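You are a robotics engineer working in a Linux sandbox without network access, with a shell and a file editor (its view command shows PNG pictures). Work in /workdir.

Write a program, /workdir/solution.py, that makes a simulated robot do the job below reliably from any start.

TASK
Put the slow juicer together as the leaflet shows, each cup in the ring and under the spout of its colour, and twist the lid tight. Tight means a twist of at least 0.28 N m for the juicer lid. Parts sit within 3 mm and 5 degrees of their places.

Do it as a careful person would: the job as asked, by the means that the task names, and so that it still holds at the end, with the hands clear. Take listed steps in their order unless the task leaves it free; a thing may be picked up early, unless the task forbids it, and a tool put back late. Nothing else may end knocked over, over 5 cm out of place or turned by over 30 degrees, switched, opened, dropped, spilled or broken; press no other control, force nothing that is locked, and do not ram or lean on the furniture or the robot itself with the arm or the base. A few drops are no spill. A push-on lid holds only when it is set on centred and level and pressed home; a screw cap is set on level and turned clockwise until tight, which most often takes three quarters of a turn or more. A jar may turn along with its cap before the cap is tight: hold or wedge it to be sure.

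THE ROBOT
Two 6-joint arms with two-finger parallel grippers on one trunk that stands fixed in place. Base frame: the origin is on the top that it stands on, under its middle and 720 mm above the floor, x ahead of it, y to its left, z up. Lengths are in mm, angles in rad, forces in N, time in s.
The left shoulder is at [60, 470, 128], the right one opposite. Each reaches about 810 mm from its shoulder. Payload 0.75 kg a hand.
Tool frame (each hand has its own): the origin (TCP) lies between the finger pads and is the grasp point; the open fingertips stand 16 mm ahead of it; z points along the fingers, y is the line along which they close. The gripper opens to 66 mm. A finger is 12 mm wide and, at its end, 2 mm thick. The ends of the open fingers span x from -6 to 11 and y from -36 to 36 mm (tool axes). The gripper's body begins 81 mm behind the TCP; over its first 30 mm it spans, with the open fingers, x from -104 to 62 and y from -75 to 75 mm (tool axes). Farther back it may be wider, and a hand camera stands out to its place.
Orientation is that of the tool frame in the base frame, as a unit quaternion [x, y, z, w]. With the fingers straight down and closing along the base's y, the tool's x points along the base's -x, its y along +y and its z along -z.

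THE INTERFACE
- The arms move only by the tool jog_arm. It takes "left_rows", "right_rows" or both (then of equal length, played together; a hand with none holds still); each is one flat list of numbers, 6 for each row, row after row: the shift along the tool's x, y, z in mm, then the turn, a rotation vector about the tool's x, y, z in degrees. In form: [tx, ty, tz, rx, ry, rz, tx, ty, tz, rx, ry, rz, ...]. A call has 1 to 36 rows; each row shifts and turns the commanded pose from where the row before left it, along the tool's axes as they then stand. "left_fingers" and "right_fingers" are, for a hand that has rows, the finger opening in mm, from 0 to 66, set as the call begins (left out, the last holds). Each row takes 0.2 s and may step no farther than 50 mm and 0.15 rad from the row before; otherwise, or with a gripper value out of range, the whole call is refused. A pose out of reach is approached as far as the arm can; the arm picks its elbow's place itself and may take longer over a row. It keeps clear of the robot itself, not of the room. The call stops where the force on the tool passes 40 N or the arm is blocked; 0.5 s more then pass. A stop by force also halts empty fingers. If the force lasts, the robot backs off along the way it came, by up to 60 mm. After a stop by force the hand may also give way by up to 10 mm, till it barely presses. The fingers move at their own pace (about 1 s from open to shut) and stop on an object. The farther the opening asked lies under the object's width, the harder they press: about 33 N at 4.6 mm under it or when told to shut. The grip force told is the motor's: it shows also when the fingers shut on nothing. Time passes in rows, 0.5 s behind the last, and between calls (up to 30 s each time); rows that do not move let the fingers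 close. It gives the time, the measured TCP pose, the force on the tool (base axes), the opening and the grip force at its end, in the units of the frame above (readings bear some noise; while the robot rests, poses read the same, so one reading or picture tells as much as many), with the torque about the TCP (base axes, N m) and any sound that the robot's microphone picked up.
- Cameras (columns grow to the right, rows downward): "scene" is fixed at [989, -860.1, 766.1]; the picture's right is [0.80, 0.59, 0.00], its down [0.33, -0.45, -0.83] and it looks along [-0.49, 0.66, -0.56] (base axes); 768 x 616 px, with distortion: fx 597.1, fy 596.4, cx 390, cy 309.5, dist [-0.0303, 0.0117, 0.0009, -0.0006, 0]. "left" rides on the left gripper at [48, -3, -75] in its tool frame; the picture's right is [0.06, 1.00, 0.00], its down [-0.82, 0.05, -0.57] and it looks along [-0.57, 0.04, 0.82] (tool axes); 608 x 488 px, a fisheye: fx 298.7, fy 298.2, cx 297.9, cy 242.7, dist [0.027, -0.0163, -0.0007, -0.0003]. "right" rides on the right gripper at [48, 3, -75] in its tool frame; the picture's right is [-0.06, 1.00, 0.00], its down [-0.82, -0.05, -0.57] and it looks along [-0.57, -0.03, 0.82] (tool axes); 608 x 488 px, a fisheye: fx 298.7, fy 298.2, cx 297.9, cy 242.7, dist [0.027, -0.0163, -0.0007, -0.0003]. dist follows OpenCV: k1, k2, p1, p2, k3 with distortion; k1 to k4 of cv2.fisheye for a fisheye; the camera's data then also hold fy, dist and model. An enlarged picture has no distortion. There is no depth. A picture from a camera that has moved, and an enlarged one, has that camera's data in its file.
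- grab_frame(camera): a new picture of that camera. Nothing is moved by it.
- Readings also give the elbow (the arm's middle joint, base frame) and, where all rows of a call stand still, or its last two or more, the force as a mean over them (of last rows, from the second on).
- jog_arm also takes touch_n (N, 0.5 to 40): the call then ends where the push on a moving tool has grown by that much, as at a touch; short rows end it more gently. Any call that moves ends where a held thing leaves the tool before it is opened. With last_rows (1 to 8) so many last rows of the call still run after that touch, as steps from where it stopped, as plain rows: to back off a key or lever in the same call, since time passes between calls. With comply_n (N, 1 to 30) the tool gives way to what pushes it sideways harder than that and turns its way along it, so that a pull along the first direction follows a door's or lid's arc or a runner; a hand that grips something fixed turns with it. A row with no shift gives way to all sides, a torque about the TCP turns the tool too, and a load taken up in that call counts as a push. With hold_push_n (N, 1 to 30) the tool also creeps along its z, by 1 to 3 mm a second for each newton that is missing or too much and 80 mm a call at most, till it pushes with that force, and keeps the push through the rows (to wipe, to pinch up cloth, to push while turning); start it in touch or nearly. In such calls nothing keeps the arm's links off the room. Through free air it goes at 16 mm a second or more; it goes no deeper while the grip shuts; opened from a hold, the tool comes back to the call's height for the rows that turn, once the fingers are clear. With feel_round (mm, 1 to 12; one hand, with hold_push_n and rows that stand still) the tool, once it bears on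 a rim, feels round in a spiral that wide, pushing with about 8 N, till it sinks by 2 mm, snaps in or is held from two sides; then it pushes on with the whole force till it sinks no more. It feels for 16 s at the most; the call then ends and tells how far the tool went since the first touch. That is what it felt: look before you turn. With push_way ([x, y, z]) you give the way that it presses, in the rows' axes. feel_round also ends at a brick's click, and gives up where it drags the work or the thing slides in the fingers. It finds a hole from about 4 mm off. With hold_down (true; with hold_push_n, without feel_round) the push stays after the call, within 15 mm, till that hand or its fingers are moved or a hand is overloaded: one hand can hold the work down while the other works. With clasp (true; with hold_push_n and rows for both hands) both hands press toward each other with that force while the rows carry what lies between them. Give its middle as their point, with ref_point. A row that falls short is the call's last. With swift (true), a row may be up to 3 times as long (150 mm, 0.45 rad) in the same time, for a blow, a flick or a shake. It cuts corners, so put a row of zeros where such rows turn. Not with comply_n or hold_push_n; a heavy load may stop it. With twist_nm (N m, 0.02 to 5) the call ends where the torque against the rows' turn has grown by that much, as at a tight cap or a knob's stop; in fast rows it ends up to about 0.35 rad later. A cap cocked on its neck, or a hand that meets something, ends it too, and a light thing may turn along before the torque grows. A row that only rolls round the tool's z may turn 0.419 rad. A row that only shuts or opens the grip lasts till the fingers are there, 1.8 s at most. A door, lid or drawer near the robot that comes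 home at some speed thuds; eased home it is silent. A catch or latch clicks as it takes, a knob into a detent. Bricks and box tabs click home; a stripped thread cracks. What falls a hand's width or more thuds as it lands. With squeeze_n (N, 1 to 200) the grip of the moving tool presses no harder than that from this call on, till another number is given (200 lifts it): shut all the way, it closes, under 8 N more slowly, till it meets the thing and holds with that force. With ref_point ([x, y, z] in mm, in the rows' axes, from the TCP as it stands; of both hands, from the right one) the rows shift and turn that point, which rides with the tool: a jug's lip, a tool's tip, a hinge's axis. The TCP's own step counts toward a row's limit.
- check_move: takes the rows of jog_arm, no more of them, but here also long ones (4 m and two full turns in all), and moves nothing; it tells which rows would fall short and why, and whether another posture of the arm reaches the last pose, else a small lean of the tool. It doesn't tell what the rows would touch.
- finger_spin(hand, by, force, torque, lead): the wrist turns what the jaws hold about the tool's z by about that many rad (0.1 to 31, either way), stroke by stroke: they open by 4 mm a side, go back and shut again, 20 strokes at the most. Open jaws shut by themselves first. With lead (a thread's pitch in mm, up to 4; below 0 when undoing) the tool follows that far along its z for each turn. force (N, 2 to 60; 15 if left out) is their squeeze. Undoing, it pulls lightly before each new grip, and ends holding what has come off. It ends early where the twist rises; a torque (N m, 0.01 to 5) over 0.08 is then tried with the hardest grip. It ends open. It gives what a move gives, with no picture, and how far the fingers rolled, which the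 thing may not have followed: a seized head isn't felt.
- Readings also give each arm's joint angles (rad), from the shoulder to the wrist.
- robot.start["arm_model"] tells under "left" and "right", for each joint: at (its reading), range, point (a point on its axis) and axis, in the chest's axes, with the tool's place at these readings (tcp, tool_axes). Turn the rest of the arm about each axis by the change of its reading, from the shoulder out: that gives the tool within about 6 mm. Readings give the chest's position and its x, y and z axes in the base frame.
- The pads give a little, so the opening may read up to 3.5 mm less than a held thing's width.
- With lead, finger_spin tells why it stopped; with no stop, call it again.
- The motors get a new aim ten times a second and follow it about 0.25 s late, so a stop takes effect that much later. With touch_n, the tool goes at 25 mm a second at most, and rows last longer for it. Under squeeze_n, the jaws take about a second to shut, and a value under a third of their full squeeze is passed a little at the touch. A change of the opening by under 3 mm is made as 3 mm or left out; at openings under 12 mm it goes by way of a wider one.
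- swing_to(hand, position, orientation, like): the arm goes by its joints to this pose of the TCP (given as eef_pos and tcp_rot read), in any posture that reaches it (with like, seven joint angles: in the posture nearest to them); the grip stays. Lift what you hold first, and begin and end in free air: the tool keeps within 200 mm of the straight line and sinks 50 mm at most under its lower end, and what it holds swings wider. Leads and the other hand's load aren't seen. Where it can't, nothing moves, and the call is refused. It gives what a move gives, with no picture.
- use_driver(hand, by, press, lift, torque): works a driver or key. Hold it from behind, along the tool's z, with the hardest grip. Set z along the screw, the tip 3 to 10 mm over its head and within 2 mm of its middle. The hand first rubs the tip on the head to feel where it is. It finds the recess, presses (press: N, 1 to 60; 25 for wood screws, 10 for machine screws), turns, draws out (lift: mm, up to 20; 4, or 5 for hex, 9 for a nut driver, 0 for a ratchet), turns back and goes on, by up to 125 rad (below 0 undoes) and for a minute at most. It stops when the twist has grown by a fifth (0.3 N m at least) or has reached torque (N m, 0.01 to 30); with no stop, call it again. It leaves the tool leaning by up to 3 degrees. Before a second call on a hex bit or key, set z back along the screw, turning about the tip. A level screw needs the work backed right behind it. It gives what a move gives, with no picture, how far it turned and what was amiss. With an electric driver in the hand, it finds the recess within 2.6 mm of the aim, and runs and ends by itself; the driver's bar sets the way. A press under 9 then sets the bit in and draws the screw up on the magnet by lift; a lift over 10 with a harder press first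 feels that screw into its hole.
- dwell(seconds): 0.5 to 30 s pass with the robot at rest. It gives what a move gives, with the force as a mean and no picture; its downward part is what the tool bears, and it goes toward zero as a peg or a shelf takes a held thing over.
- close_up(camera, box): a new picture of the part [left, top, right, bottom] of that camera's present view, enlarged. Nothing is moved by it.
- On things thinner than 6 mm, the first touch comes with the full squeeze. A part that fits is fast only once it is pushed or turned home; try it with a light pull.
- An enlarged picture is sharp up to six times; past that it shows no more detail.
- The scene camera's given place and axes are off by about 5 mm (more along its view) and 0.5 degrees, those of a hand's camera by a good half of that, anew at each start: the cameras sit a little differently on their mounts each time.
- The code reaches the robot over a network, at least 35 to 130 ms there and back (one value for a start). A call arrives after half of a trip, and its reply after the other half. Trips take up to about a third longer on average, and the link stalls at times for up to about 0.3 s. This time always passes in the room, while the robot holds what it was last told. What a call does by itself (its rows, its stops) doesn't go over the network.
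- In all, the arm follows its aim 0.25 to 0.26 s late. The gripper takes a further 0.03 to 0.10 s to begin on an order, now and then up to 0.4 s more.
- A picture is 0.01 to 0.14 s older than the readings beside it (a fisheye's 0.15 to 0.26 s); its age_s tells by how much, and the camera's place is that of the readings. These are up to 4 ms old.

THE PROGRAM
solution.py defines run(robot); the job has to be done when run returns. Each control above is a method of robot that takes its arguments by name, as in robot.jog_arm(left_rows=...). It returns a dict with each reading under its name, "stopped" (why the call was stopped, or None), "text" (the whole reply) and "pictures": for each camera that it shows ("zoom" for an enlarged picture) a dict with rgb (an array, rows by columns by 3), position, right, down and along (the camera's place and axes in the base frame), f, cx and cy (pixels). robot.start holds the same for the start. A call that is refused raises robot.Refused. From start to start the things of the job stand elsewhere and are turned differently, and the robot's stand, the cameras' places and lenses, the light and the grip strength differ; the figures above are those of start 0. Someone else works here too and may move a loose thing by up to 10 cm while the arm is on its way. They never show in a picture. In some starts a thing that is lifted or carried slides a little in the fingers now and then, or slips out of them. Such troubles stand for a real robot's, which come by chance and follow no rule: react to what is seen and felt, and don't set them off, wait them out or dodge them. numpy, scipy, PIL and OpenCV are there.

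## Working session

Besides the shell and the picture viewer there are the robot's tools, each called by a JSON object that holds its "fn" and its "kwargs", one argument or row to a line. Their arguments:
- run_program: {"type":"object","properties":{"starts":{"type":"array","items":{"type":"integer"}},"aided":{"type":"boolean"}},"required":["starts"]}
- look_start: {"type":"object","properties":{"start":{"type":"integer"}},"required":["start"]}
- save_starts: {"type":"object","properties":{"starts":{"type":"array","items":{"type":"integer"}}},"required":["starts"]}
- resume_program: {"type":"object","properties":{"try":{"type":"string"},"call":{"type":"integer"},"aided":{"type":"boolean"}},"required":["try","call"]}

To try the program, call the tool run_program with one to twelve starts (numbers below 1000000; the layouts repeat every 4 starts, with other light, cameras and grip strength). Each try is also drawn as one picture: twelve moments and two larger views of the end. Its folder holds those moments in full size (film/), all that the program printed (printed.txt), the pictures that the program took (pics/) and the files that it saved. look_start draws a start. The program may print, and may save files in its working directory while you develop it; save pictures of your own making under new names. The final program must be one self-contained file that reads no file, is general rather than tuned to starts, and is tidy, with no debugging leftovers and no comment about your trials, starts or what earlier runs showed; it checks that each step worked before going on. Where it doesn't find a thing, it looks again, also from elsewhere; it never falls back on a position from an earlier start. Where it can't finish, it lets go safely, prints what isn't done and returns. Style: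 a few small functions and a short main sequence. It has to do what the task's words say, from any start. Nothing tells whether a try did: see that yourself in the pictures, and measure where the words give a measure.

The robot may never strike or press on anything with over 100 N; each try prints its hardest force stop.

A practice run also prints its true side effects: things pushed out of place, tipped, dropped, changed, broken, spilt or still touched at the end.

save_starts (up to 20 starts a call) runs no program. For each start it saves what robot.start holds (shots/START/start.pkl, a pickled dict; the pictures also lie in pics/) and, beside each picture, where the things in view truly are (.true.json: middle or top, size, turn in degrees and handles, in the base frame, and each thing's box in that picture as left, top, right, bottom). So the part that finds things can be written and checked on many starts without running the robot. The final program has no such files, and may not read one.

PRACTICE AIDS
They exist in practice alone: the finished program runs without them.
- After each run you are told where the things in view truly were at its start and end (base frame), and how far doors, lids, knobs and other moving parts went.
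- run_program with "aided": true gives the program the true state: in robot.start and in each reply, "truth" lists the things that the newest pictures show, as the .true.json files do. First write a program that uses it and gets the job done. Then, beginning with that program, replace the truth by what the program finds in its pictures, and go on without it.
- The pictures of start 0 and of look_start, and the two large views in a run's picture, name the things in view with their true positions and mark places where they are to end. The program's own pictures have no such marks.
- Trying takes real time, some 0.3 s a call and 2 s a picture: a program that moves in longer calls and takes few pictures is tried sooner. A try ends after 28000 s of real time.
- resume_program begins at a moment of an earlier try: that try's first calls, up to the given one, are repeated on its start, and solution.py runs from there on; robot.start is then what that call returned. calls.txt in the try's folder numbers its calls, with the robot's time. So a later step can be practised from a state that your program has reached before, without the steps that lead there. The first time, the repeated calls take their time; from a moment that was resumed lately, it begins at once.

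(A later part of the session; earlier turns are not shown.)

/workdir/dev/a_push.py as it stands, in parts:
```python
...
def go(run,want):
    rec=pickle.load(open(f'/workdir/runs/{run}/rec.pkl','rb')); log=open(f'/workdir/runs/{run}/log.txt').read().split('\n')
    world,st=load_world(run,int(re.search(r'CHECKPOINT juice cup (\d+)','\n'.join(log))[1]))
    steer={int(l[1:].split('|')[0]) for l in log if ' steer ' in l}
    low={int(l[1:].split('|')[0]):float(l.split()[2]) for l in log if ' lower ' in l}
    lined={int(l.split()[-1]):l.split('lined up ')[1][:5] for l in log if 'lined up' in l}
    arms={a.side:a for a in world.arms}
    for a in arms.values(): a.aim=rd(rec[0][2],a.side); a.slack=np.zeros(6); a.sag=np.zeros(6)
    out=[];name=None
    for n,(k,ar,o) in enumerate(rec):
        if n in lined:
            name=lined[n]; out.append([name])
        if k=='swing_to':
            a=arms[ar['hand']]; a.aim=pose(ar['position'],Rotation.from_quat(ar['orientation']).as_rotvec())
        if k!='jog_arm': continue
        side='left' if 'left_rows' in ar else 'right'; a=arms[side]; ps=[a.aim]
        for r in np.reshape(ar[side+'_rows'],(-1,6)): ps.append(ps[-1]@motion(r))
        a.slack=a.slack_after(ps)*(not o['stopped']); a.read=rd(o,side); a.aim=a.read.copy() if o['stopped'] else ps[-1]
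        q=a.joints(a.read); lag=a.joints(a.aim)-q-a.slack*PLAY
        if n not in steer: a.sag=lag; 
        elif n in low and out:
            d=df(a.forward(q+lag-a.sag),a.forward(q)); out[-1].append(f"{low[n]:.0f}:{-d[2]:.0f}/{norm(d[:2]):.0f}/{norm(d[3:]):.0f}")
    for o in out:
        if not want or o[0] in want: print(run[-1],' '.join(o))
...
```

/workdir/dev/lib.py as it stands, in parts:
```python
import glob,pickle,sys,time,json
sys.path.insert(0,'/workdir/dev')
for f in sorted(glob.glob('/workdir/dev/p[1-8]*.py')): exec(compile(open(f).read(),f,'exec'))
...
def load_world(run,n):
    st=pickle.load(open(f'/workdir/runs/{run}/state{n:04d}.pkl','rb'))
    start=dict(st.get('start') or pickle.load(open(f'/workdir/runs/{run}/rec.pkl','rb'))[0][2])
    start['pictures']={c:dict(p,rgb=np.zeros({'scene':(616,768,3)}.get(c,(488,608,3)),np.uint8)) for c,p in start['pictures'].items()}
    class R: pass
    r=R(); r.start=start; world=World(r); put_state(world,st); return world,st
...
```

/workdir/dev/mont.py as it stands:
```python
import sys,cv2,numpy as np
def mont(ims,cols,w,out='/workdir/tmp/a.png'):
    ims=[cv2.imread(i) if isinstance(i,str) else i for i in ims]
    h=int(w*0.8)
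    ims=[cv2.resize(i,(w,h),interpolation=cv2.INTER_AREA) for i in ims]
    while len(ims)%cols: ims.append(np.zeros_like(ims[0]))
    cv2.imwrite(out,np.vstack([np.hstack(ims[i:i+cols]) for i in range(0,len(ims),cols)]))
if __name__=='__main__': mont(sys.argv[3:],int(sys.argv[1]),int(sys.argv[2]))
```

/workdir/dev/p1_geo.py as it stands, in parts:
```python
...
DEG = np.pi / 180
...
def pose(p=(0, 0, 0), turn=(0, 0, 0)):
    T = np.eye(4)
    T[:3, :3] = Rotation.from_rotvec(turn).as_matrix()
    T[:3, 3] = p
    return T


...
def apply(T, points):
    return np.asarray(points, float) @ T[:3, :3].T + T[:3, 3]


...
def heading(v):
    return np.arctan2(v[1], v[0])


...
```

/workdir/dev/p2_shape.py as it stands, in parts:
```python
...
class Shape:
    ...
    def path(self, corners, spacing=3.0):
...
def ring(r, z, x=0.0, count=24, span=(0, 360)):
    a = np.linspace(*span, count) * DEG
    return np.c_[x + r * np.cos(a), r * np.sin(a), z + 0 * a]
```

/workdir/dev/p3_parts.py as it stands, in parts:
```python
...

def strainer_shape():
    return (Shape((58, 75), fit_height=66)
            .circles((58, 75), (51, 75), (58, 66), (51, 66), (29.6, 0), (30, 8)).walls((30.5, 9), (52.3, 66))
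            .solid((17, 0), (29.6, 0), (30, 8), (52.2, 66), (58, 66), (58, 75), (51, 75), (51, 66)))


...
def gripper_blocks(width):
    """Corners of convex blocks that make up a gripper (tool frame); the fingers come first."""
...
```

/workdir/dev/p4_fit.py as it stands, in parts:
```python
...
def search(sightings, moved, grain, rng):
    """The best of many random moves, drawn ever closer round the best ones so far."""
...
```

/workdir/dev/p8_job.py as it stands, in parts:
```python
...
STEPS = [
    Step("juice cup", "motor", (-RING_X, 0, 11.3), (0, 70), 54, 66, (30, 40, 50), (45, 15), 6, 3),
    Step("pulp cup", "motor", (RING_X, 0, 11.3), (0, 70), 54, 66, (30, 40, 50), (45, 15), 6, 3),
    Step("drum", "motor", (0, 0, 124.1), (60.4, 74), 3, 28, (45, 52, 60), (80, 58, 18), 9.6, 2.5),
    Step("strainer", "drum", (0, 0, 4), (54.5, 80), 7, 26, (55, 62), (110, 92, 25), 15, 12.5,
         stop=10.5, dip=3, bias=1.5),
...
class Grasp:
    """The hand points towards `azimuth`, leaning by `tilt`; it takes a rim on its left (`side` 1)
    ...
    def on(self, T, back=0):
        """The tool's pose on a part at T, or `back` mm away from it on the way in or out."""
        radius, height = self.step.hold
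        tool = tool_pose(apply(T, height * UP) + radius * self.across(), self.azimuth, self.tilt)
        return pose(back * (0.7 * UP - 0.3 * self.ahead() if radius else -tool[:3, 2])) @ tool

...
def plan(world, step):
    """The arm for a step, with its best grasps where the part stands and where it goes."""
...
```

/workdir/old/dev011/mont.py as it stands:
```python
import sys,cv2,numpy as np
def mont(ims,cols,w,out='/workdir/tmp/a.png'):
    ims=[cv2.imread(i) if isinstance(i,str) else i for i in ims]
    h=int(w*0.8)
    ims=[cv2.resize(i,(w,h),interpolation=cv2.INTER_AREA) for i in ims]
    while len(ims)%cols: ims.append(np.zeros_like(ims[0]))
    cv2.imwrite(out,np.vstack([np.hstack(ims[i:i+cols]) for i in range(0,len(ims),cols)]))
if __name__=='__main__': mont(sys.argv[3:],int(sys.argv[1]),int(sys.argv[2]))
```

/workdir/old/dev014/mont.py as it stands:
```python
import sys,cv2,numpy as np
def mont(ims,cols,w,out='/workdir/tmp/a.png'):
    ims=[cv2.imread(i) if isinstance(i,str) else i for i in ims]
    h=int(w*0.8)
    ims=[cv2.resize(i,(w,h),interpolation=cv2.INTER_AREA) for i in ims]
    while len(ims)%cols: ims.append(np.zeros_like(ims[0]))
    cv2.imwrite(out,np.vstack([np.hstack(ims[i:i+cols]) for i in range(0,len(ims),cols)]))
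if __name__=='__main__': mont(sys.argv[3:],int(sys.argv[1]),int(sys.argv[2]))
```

View /workdir/tmp/a.png

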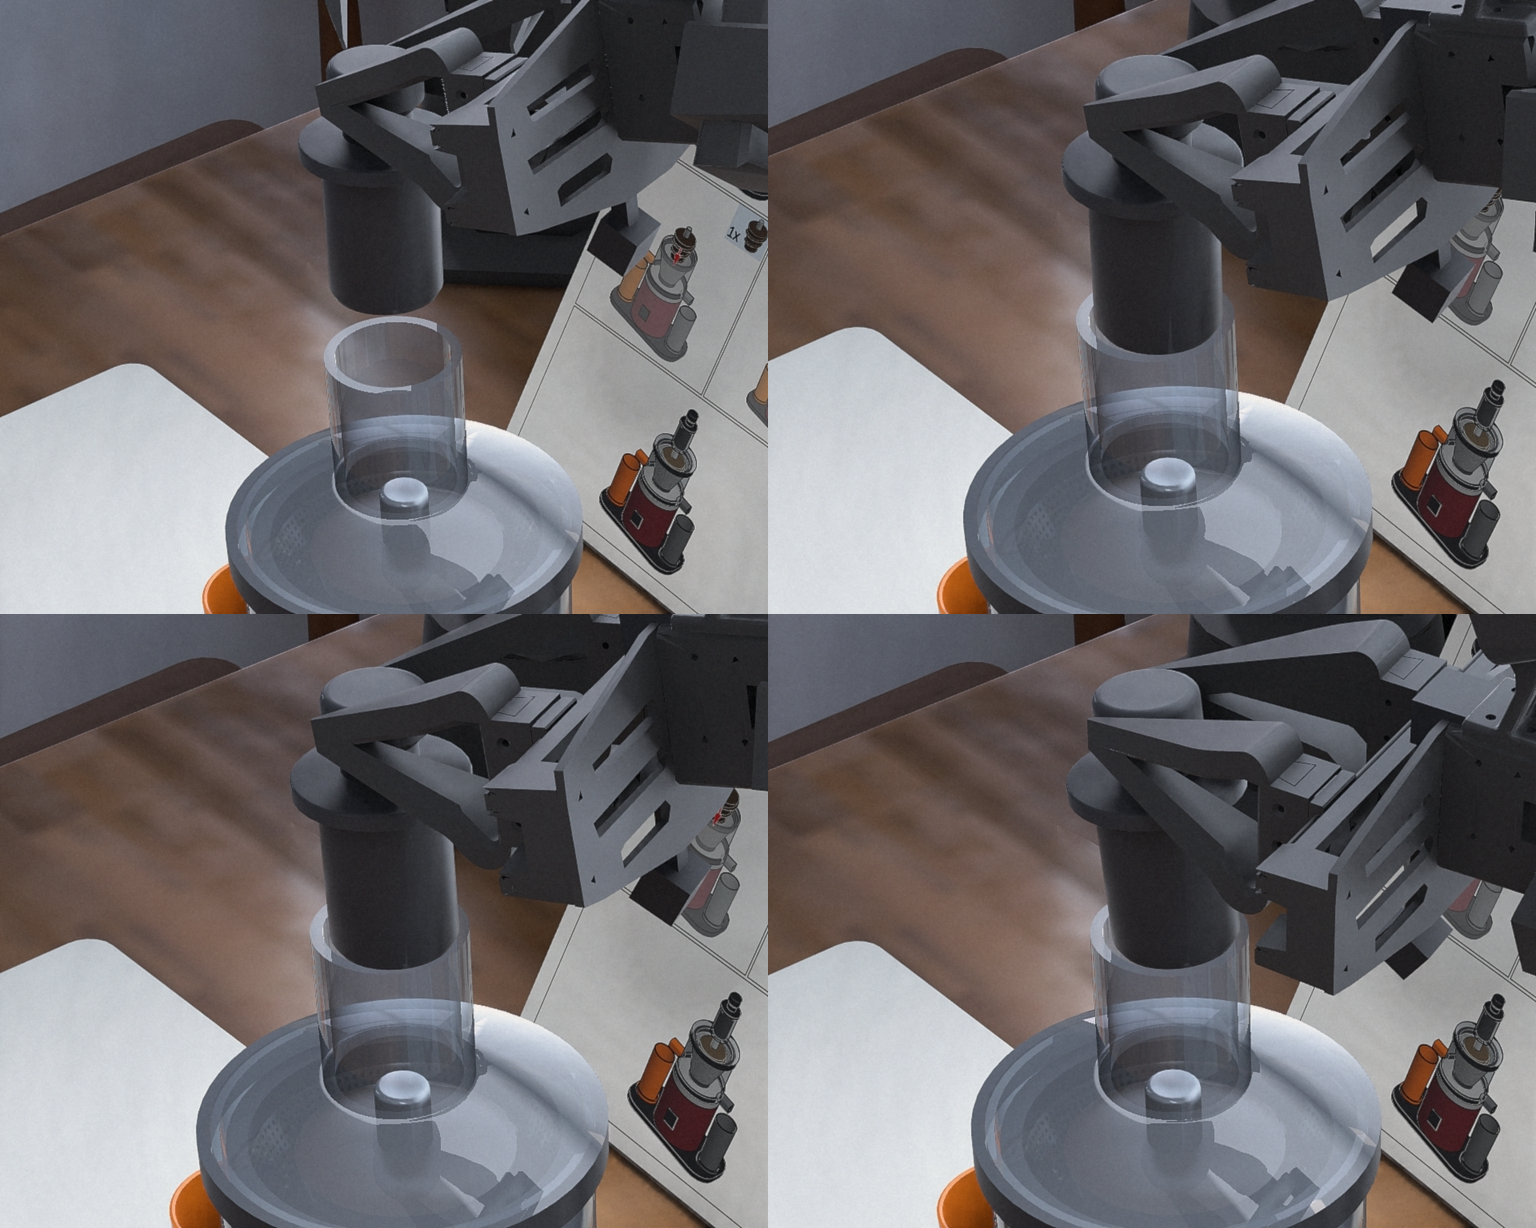

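```bash
cd /workdir && cat > dev/a_rim.py <<'E'
import sys; sys.path.insert(0,'/workdir/dev')
from lib import *
def stall(step,tilt,opening,hold,rings):
    """by how much the hand is stopped above its pose by a rim (list of (r,z))"""
    g=Grasp(replace(step,hold=hold),0,tilt*DEG,1); T=g.on(pose()); worst=[]
    for blk in gripper_blocks(opening):
        F=ConvexHull(apply(T,blk)).equations; w=-99
        for r,z in rings:
            P=ring(r,z,count=720); s=P@F[:,:3].T+F[:,3]; nz=F[:,2]
            # point lowered by t: s - t*nz <=0
            lo=np.where(nz>1e-9,s/np.where(nz>1e-9,nz,1),-1e9).max(1); hi=np.where(nz<-1e-9,s/np.where(nz<-1e-9,nz,1),1e9).min(1)
            ok=(lo<=hi)&(np.where(abs(nz)<=1e-9,s,-1).max(1)<=0)
            if ok.any(): w=max(w,hi[ok].max())
        worst.append(w)
    return np.round(worst,1)
for tilt in (40,45,52,60):
    for op in (28,22,16,3): print('drum',tilt,op,stall(STEPS[2],tilt,op,(60.4,74),[(58.9,85),(61.9,85)]))
for tilt in (50,55,62):
    for op in (26,): print('strainer',tilt,op,stall(STEPS[3],tilt,op,(54.5,80),[(51,75),(58,75)]))
for tilt in (45,50,55): print('auger',tilt,stall(STEPS[4],tilt,50,(0,78),[(58.9,70),(61.9,70)]),stall(STEPS[4],tilt,50,(0,78),[(r,63-(r-9)/9) for r in range(9,40,3)]))
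E
python3 dev/a_rim.py
```

```text
drum 40 28 [-99.   -8.1 -48.  -75.4 -99.  -90.1]
drum 40 22 [-99.   -5.1 -48.  -75.4 -99.  -90.1]
drum 40 16 [-99.   -1.3 -48.  -75.4 -99.  -90.1]
drum 40 3 [-99.   24.6 -48.  -75.4 -99.  -90.1]
drum 45 28 [-99.   -3.5 -47.3 -72.5 -99.  -93.2]
drum 45 22 [-99.   -1.  -47.3 -72.5 -99.  -93.2]
drum 45 16 [-99.    2.1 -47.3 -72.5 -99.  -93.2]
drum 45 3 [-99.   24.4 -47.3 -72.5 -99.  -93.2]
drum 52 28 [-99.    2.2 -47.8 -67.5 -99.  -99. ]
drum 52 22 [-99.    4.1 -47.8 -67.5 -99.  -99. ]
drum 52 16 [-99.    6.4 -47.8 -67.5 -99.  -99. ]
drum 52 3 [-99.   23.8 -47.8 -67.5 -99.  -99. ]
drum 60 28 [-99.    8.2 -51.8 -71.5 -99.  -99. ]
drum 60 22 [-99.    9.4 -51.8 -71.5 -99.  -99. ]
drum 60 16 [-99.   10.9 -51.8 -71.5 -99.  -99. ]
drum 60 3 [-99.   23.  -51.8 -71.5 -99.  -99. ]
strainer 50 26 [-99.  -11.7 -68.1 -84.9 -99.  -99. ]
strainer 55 26 [-99.   -8.6 -70.4 -82.  -99.  -99. ]
strainer 62 26 [-99.   -4.5 -99.  -92.4 -99.  -99. ]
auger 45 [-17.1 -17.1 -66.3 -99.  -99.  -99. ] [ -3.6  -3.6 -99.  -99.  -99.  -99. ]
auger 50 [-14.  -14.  -66.5 -95.9 -99.  -99. ] [ -4.  -4. -99. -99. -99. -99.]
auger 55 [-11.3 -11.3 -67.8 -85.7 -99.  -99. ] [ -4.4  -4.4 -99.  -99.  -99.  -99. ]
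```

```bash
cd /workdir && cat > dev/a_plan.py <<'E'
import sys,re; sys.path.insert(0,'/workdir/dev')
from lib import *
for s in (0,1,2,3,4,6,7,8):
    run=f'020_start{s}'; log=open(f'/workdir/runs/{run}/log.txt').read()
    world,st=load_world(run,int(re.search(r'CHECKPOINT drum (\d+)',log)[1]))
    print(s,world.parts['drum'].T[:2,3],heading(world.parts['drum'].T[:,0])/DEG,world.parts['motor'].T[:2,3])
    for t in (38,42,46): plan(world,replace(STEPS[2],tilts=(t,)))
E
python3 dev/a_plan.py
```

```text
0 [ 394.78 -347.51] 90.11904989622657 [462.03 -56.04]
PLAN drum 0.61 right 40.12 39.73 38.00 -1
PLAN drum 0.62 right 50.12 49.73 42.00 -1
PLAN drum 0.65 right 50.12 49.73 46.00 -1
1 [ 428.04 -368.06] 97.00172181262882 [469.72 -47.02]
PLAN drum 0.76 right 35.46 24.96 38.00 -1
PLAN drum 0.73 right 45.46 34.96 42.00 -1
PLAN drum 0.72 right 55.46 44.96 46.00 -1
2 [ 415.32 -343.33] 93.18342700219952 [499.81 -20.04]
PLAN drum 1.83 right 39.64 27.14 38.00 -1
PLAN drum 1.38 right 39.64 27.14 42.00 -1
PLAN drum 1.06 right 79.64 67.14 46.00 1
3 [ 414.23 -335.08] 90.10303007125138 [466.49 -38.39]
PLAN drum 0.82 right 40.84 38.64 38.00 -1
PLAN drum 0.70 right 40.84 38.64 42.00 -1
PLAN drum 0.68 right 50.84 48.64 46.00 -1
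4 [ 393.34 -342.53] 90.25200675444918 [464.97 -53.75]
PLAN drum 0.65 right 40.93 39.56 38.00 -1
PLAN drum 0.64 right 40.93 39.56 42.00 -1
PLAN drum 0.65 right 50.93 49.56 46.00 -1
6 [ 421.54 -333.83] 92.5549600333396 [506.05  -9.43]
PLAN drum 2.56 right 40.63 28.72 38.00 -1
PLAN drum 1.80 right 80.63 68.72 42.00 1
PLAN drum 1.32 right 80.63 68.72 46.00 1
7 [ 410.88 -332.98] 90.15110788890625 [465.51 -38.7 ]
PLAN drum 0.80 right 41.31 38.51 38.00 -1
PLAN drum 0.70 right 41.31 38.51 42.00 -1
PLAN drum 0.68 right 51.31 48.51 46.00 -1
8 [ 398.25 -347.9 ] 89.36353472700341 [470.34 -57.75]
PLAN drum 0.66 right 39.84 39.32 38.00 -1
PLAN drum 0.64 right 39.84 39.32 42.00 -1
PLAN drum 0.65 right 49.84 49.32 46.00 -1
```

```bash
cd /workdir && for p in "juice cup" "pulp cup" drum strainer auger lid pusher; do echo -n "$p: widths "; for s in 0 1 2 3 4 6 7 8; do awk -v p="CHECKPOINT $p" '$0~p{f=1} f&&/ width /{printf "%s ",$3; exit}' runs/020_start$s/log.txt; done; echo -n " | review "; for s in 0 1 2 3 4 6 7 8; do awk -v p="CHECKPOINT $p" '$0~p{f=1;next} f{match($0,/s:[0-9]+/); printf "%s ",substr($0,RSTART+2,RLENGTH-2); exit}' runs/020_start$s/log.txt; done; echo; done; echo; for s in 0 1 2 3 4 6 7 8; do grep -B2 "CHECKPOINT \(pulp cup\|drum\|strainer\|auger\|lid\|twist\)" runs/020_start$s/log.txt | grep " look" | sed 's/.*look //; s/\[.*//; s/\/[0-9,]*//g' | tr '\n' ';'; echo; done; for s in 0 1 2 3 4 6 7 8; do awk '/CHECKPOINT/{exit} / look .* s:[0-9]*\/ est/' runs/020_start$s/log.txt | sed 's/.*look //; s/\/ est.*//; s/ s:/:/' | tr '\n' ' '; echo; done
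```

```text
juice cup: widths 54.80 54.70 54.60 54.20 52.60 54.40 54.00 54.20  | review 95 89 97 91 94 89 93 92 
pulp cup: widths 54.50 52.40 52.20 53.10 54.70 52.20 53.00 54.60  | review 99 95 96 96 98 93 86 96 
drum: widths 2.40 2.70 2.60 2.50 2.80 2.40  | review 86 82 81 85 85 86 84 83 
strainer: widths 6.20 6.90 5.20 7.00 5.00 6.60  | review 90 89 92 87 85 91 
auger: widths 16.70 17.10 16.80 16.80  | review 67 65 71 72 
lid: widths 47.80 47.30 47.60  | review 90 88 82 
pusher: widths 29.70 30.20 30.40  | review 66 74 75 

juice cup s:93|r:96 ;pulp cup s:94|l:95 ;drum s:74|l:73|r:74 ;strainer s:84|r:85|l:84 ;auger s:80|l:81|r:82 ;lid s:82|r:83|l:65 ;
juice cup s:93|r:95 ;pulp cup s:93|l:94 ;drum s:77|l:72|r:69 ;
juice cup s:92|r:96 ;pulp cup s:98|l:87 ;
juice cup s:98|r:96 ;pulp cup s:87|l:94 ;drum s:69|l:77|r:78 ;strainer s:83|r:89|l:86 ;auger s:76|l:79|r:79 ;lid s:87|r:83|l:64 ;
juice cup s:86|r:82 ;pulp cup s:96|l:85 ;drum s:79|l:71|r:61 ;
juice cup s:91|r:89 ;pulp cup s:95|l:96 ;
juice cup s:90|r:95 ;pulp cup s:92|l:81 ;drum s:73|l:62|r:65 ;strainer s:85|r:85|l:76 ;auger s:79|l:74|r:78 ;lid s:86|r:80|l:51 ;
juice cup s:96|r:89 ;pulp cup s:96|l:95 ;drum s:76|l:72|r:66 ;strainer s:83|r:77|l:84 ;
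strainer:80 lid:75 drum:76 juice cup:92 pulp cup:96 pusher:79 auger:59 auger:41 auger:44 auger:44 auger:35 
strainer:88 lid:85 drum:79 juice cup:76 pulp cup:88 pusher:79 auger:68 
strainer:92 lid:85 drum:81 juice cup:96 pulp cup:92 pusher:80 auger:75 
strainer:87 lid:76 drum:74 juice cup:86 pulp cup:94 pusher:72 auger:54 auger:39 auger:38 auger:28 auger:64 auger:40 auger:36 auger:41 auger:31 
strainer:89 lid:73 drum:74 juice cup:94 pulp cup:88 pusher:74 auger:74 
strainer:94 lid:86 drum:79 juice cup:75 pulp cup:84 pusher:82 auger:75 
strainer:79 lid:68 drum:71 juice cup:88 pulp cup:80 pusher:76 auger:70 
strainer:83 lid:77 drum:79 juice cup:82 pulp cup:95 pusher:88 auger:75 
```

```bash
cd /workdir && for s in 0 3 8; do grep "look auger s:[0-9]*/ est" runs/020_start$s/log.txt | cut -c1-110 | head -12; done; python3 - <<'E'
import cv2,numpy as np,re
ims=[]
for s,k in ((0,0),(3,0),(3,4),(8,0),(8,3),(8,5)):
    ls=[l for l in open(f'runs/020_start{s}/log.txt') if re.search(r'look auger s:\d+/ est',l)]
    n=int(ls[k][1:].split('|')[0]); ims.append(cv2.imread(f'runs/020_start{s}/look{n:04d}.jpg')[:512,:640])
cv2.imwrite('tmp/a.png',np.vstack([np.hstack(ims[:3]),np.hstack(ims[3:])]))
E
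```

```text
[15|8]  look auger s:59/ est [  72.3 -232.6    0.9    0. ] TRUE [  67. -230.    8.    0.]
[16|8]  look auger s:41/ est [-197.4   88.1    8.6    0. ] TRUE [  67. -230.    8.    0.]
[17|8]  look auger s:44/ est [-204.5   91.7    7.7    0. ] TRUE [  67. -230.    8.    0.]
[18|8]  look auger s:44/ est [-212.9  100.7   -1.6    0. ] TRUE [  67. -230.    8.    0.]
[19|8]  look auger s:35/ est [-210.2  126.9   14.     0. ] TRUE [  67. -230.    8.    0.]
[232|271]  look auger s:67/ est [  69.4 -229.7    7.     0. ] TRUE [  67. -230.    8.    0.]
[15|7]  look auger s:54/ est [  83.8 -233.     9.8    0. ] TRUE [  84. -235.    8.    0.]
[16|7]  look auger s:39/ est [-225.6   59.1    8.9    0. ] TRUE [  84. -235.    8.    0.]
[17|7]  look auger s:38/ est [-228.4   63.1    5.2    0. ] TRUE [  84. -235.    8.    0.]
[18|7]  look auger s:28/ est [-217.6   98.6    8.8    0. ] TRUE [  84. -235.    8.    0.]
[24|29]  look auger s:64/ est [  84.6 -234.6    5.8    0. ] TRUE [  84. -235.    8.    0.]
[25|29]  look auger s:40/ est [-219.    50.     9.9    0. ] TRUE [  84. -235.    8.    0.]
[26|29]  look auger s:36/ est [-229.9   57.9    5.4    0. ] TRUE [  84. -235.    8.    0.]
[27|29]  look auger s:41/ est [-215.6   44.8   14.9    0. ] TRUE [  84. -235.    8.    0.]
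[28|29]  look auger s:31/ est [-211.3   88.7    9.8    0. ] TRUE [  84. -235.    8.    0.]
[231|256]  look auger s:65/ est [  84.3 -233.9    4.9    0. ] TRUE [  84. -235.    8.    0.]
[15|6]  look auger s:75/ est [  64.7 -228.3    0.6    0. ] TRUE [  67. -230.    8.    0.]
[217|237]  look auger s:72/ est [  64.8 -229.2    4.3    0. ] TRUE [  67. -230.    8.    0.]
[328|369]  look auger s:58/ est [  2.1  -0.6 139.3   3.2] TRUE [  0.   0. 139.   0.]
[332|375]  look auger s:55/ est [-212.7  106.     6.3    0. ] TRUE [  0.   0. 139.   0.]
[333|375]  look auger s:49/ est [-219.8  109.3    3.6    0. ] TRUE [  0.   0. 139.   0.]
[334|375]  look auger s:56/ est [-209.8  101.9   10.2    0. ] TRUE [  0.   0. 139.   0.]
[335|375]  look auger s:46/ est [-224.9  155.9    9.7    0. ] TRUE [  0.   0. 139.   0.]
[336|375]  look auger s:42/ est [-155.5  -87.1    9.1    0. ] TRUE [  0.   0. 139.   0.]
[349|404]  look auger s:58/ est [-210.7  104.3    7.2    0. ] TRUE [  0.   0. 139.   0.]
[353|409]  look auger s:62/ est [-211.4  105.2    5.9    0. ] TRUE [  0.   0. 139.   0.]
[354|409]  look auger s:49/ est [-230.   151.7    9.     0. ] TRUE [  0.   0. 139.   0.]
[355|409]  look auger s:58/ est [-226.9  113.7    6.4    0. ] TRUE [  0.   0. 139.   0.]
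```

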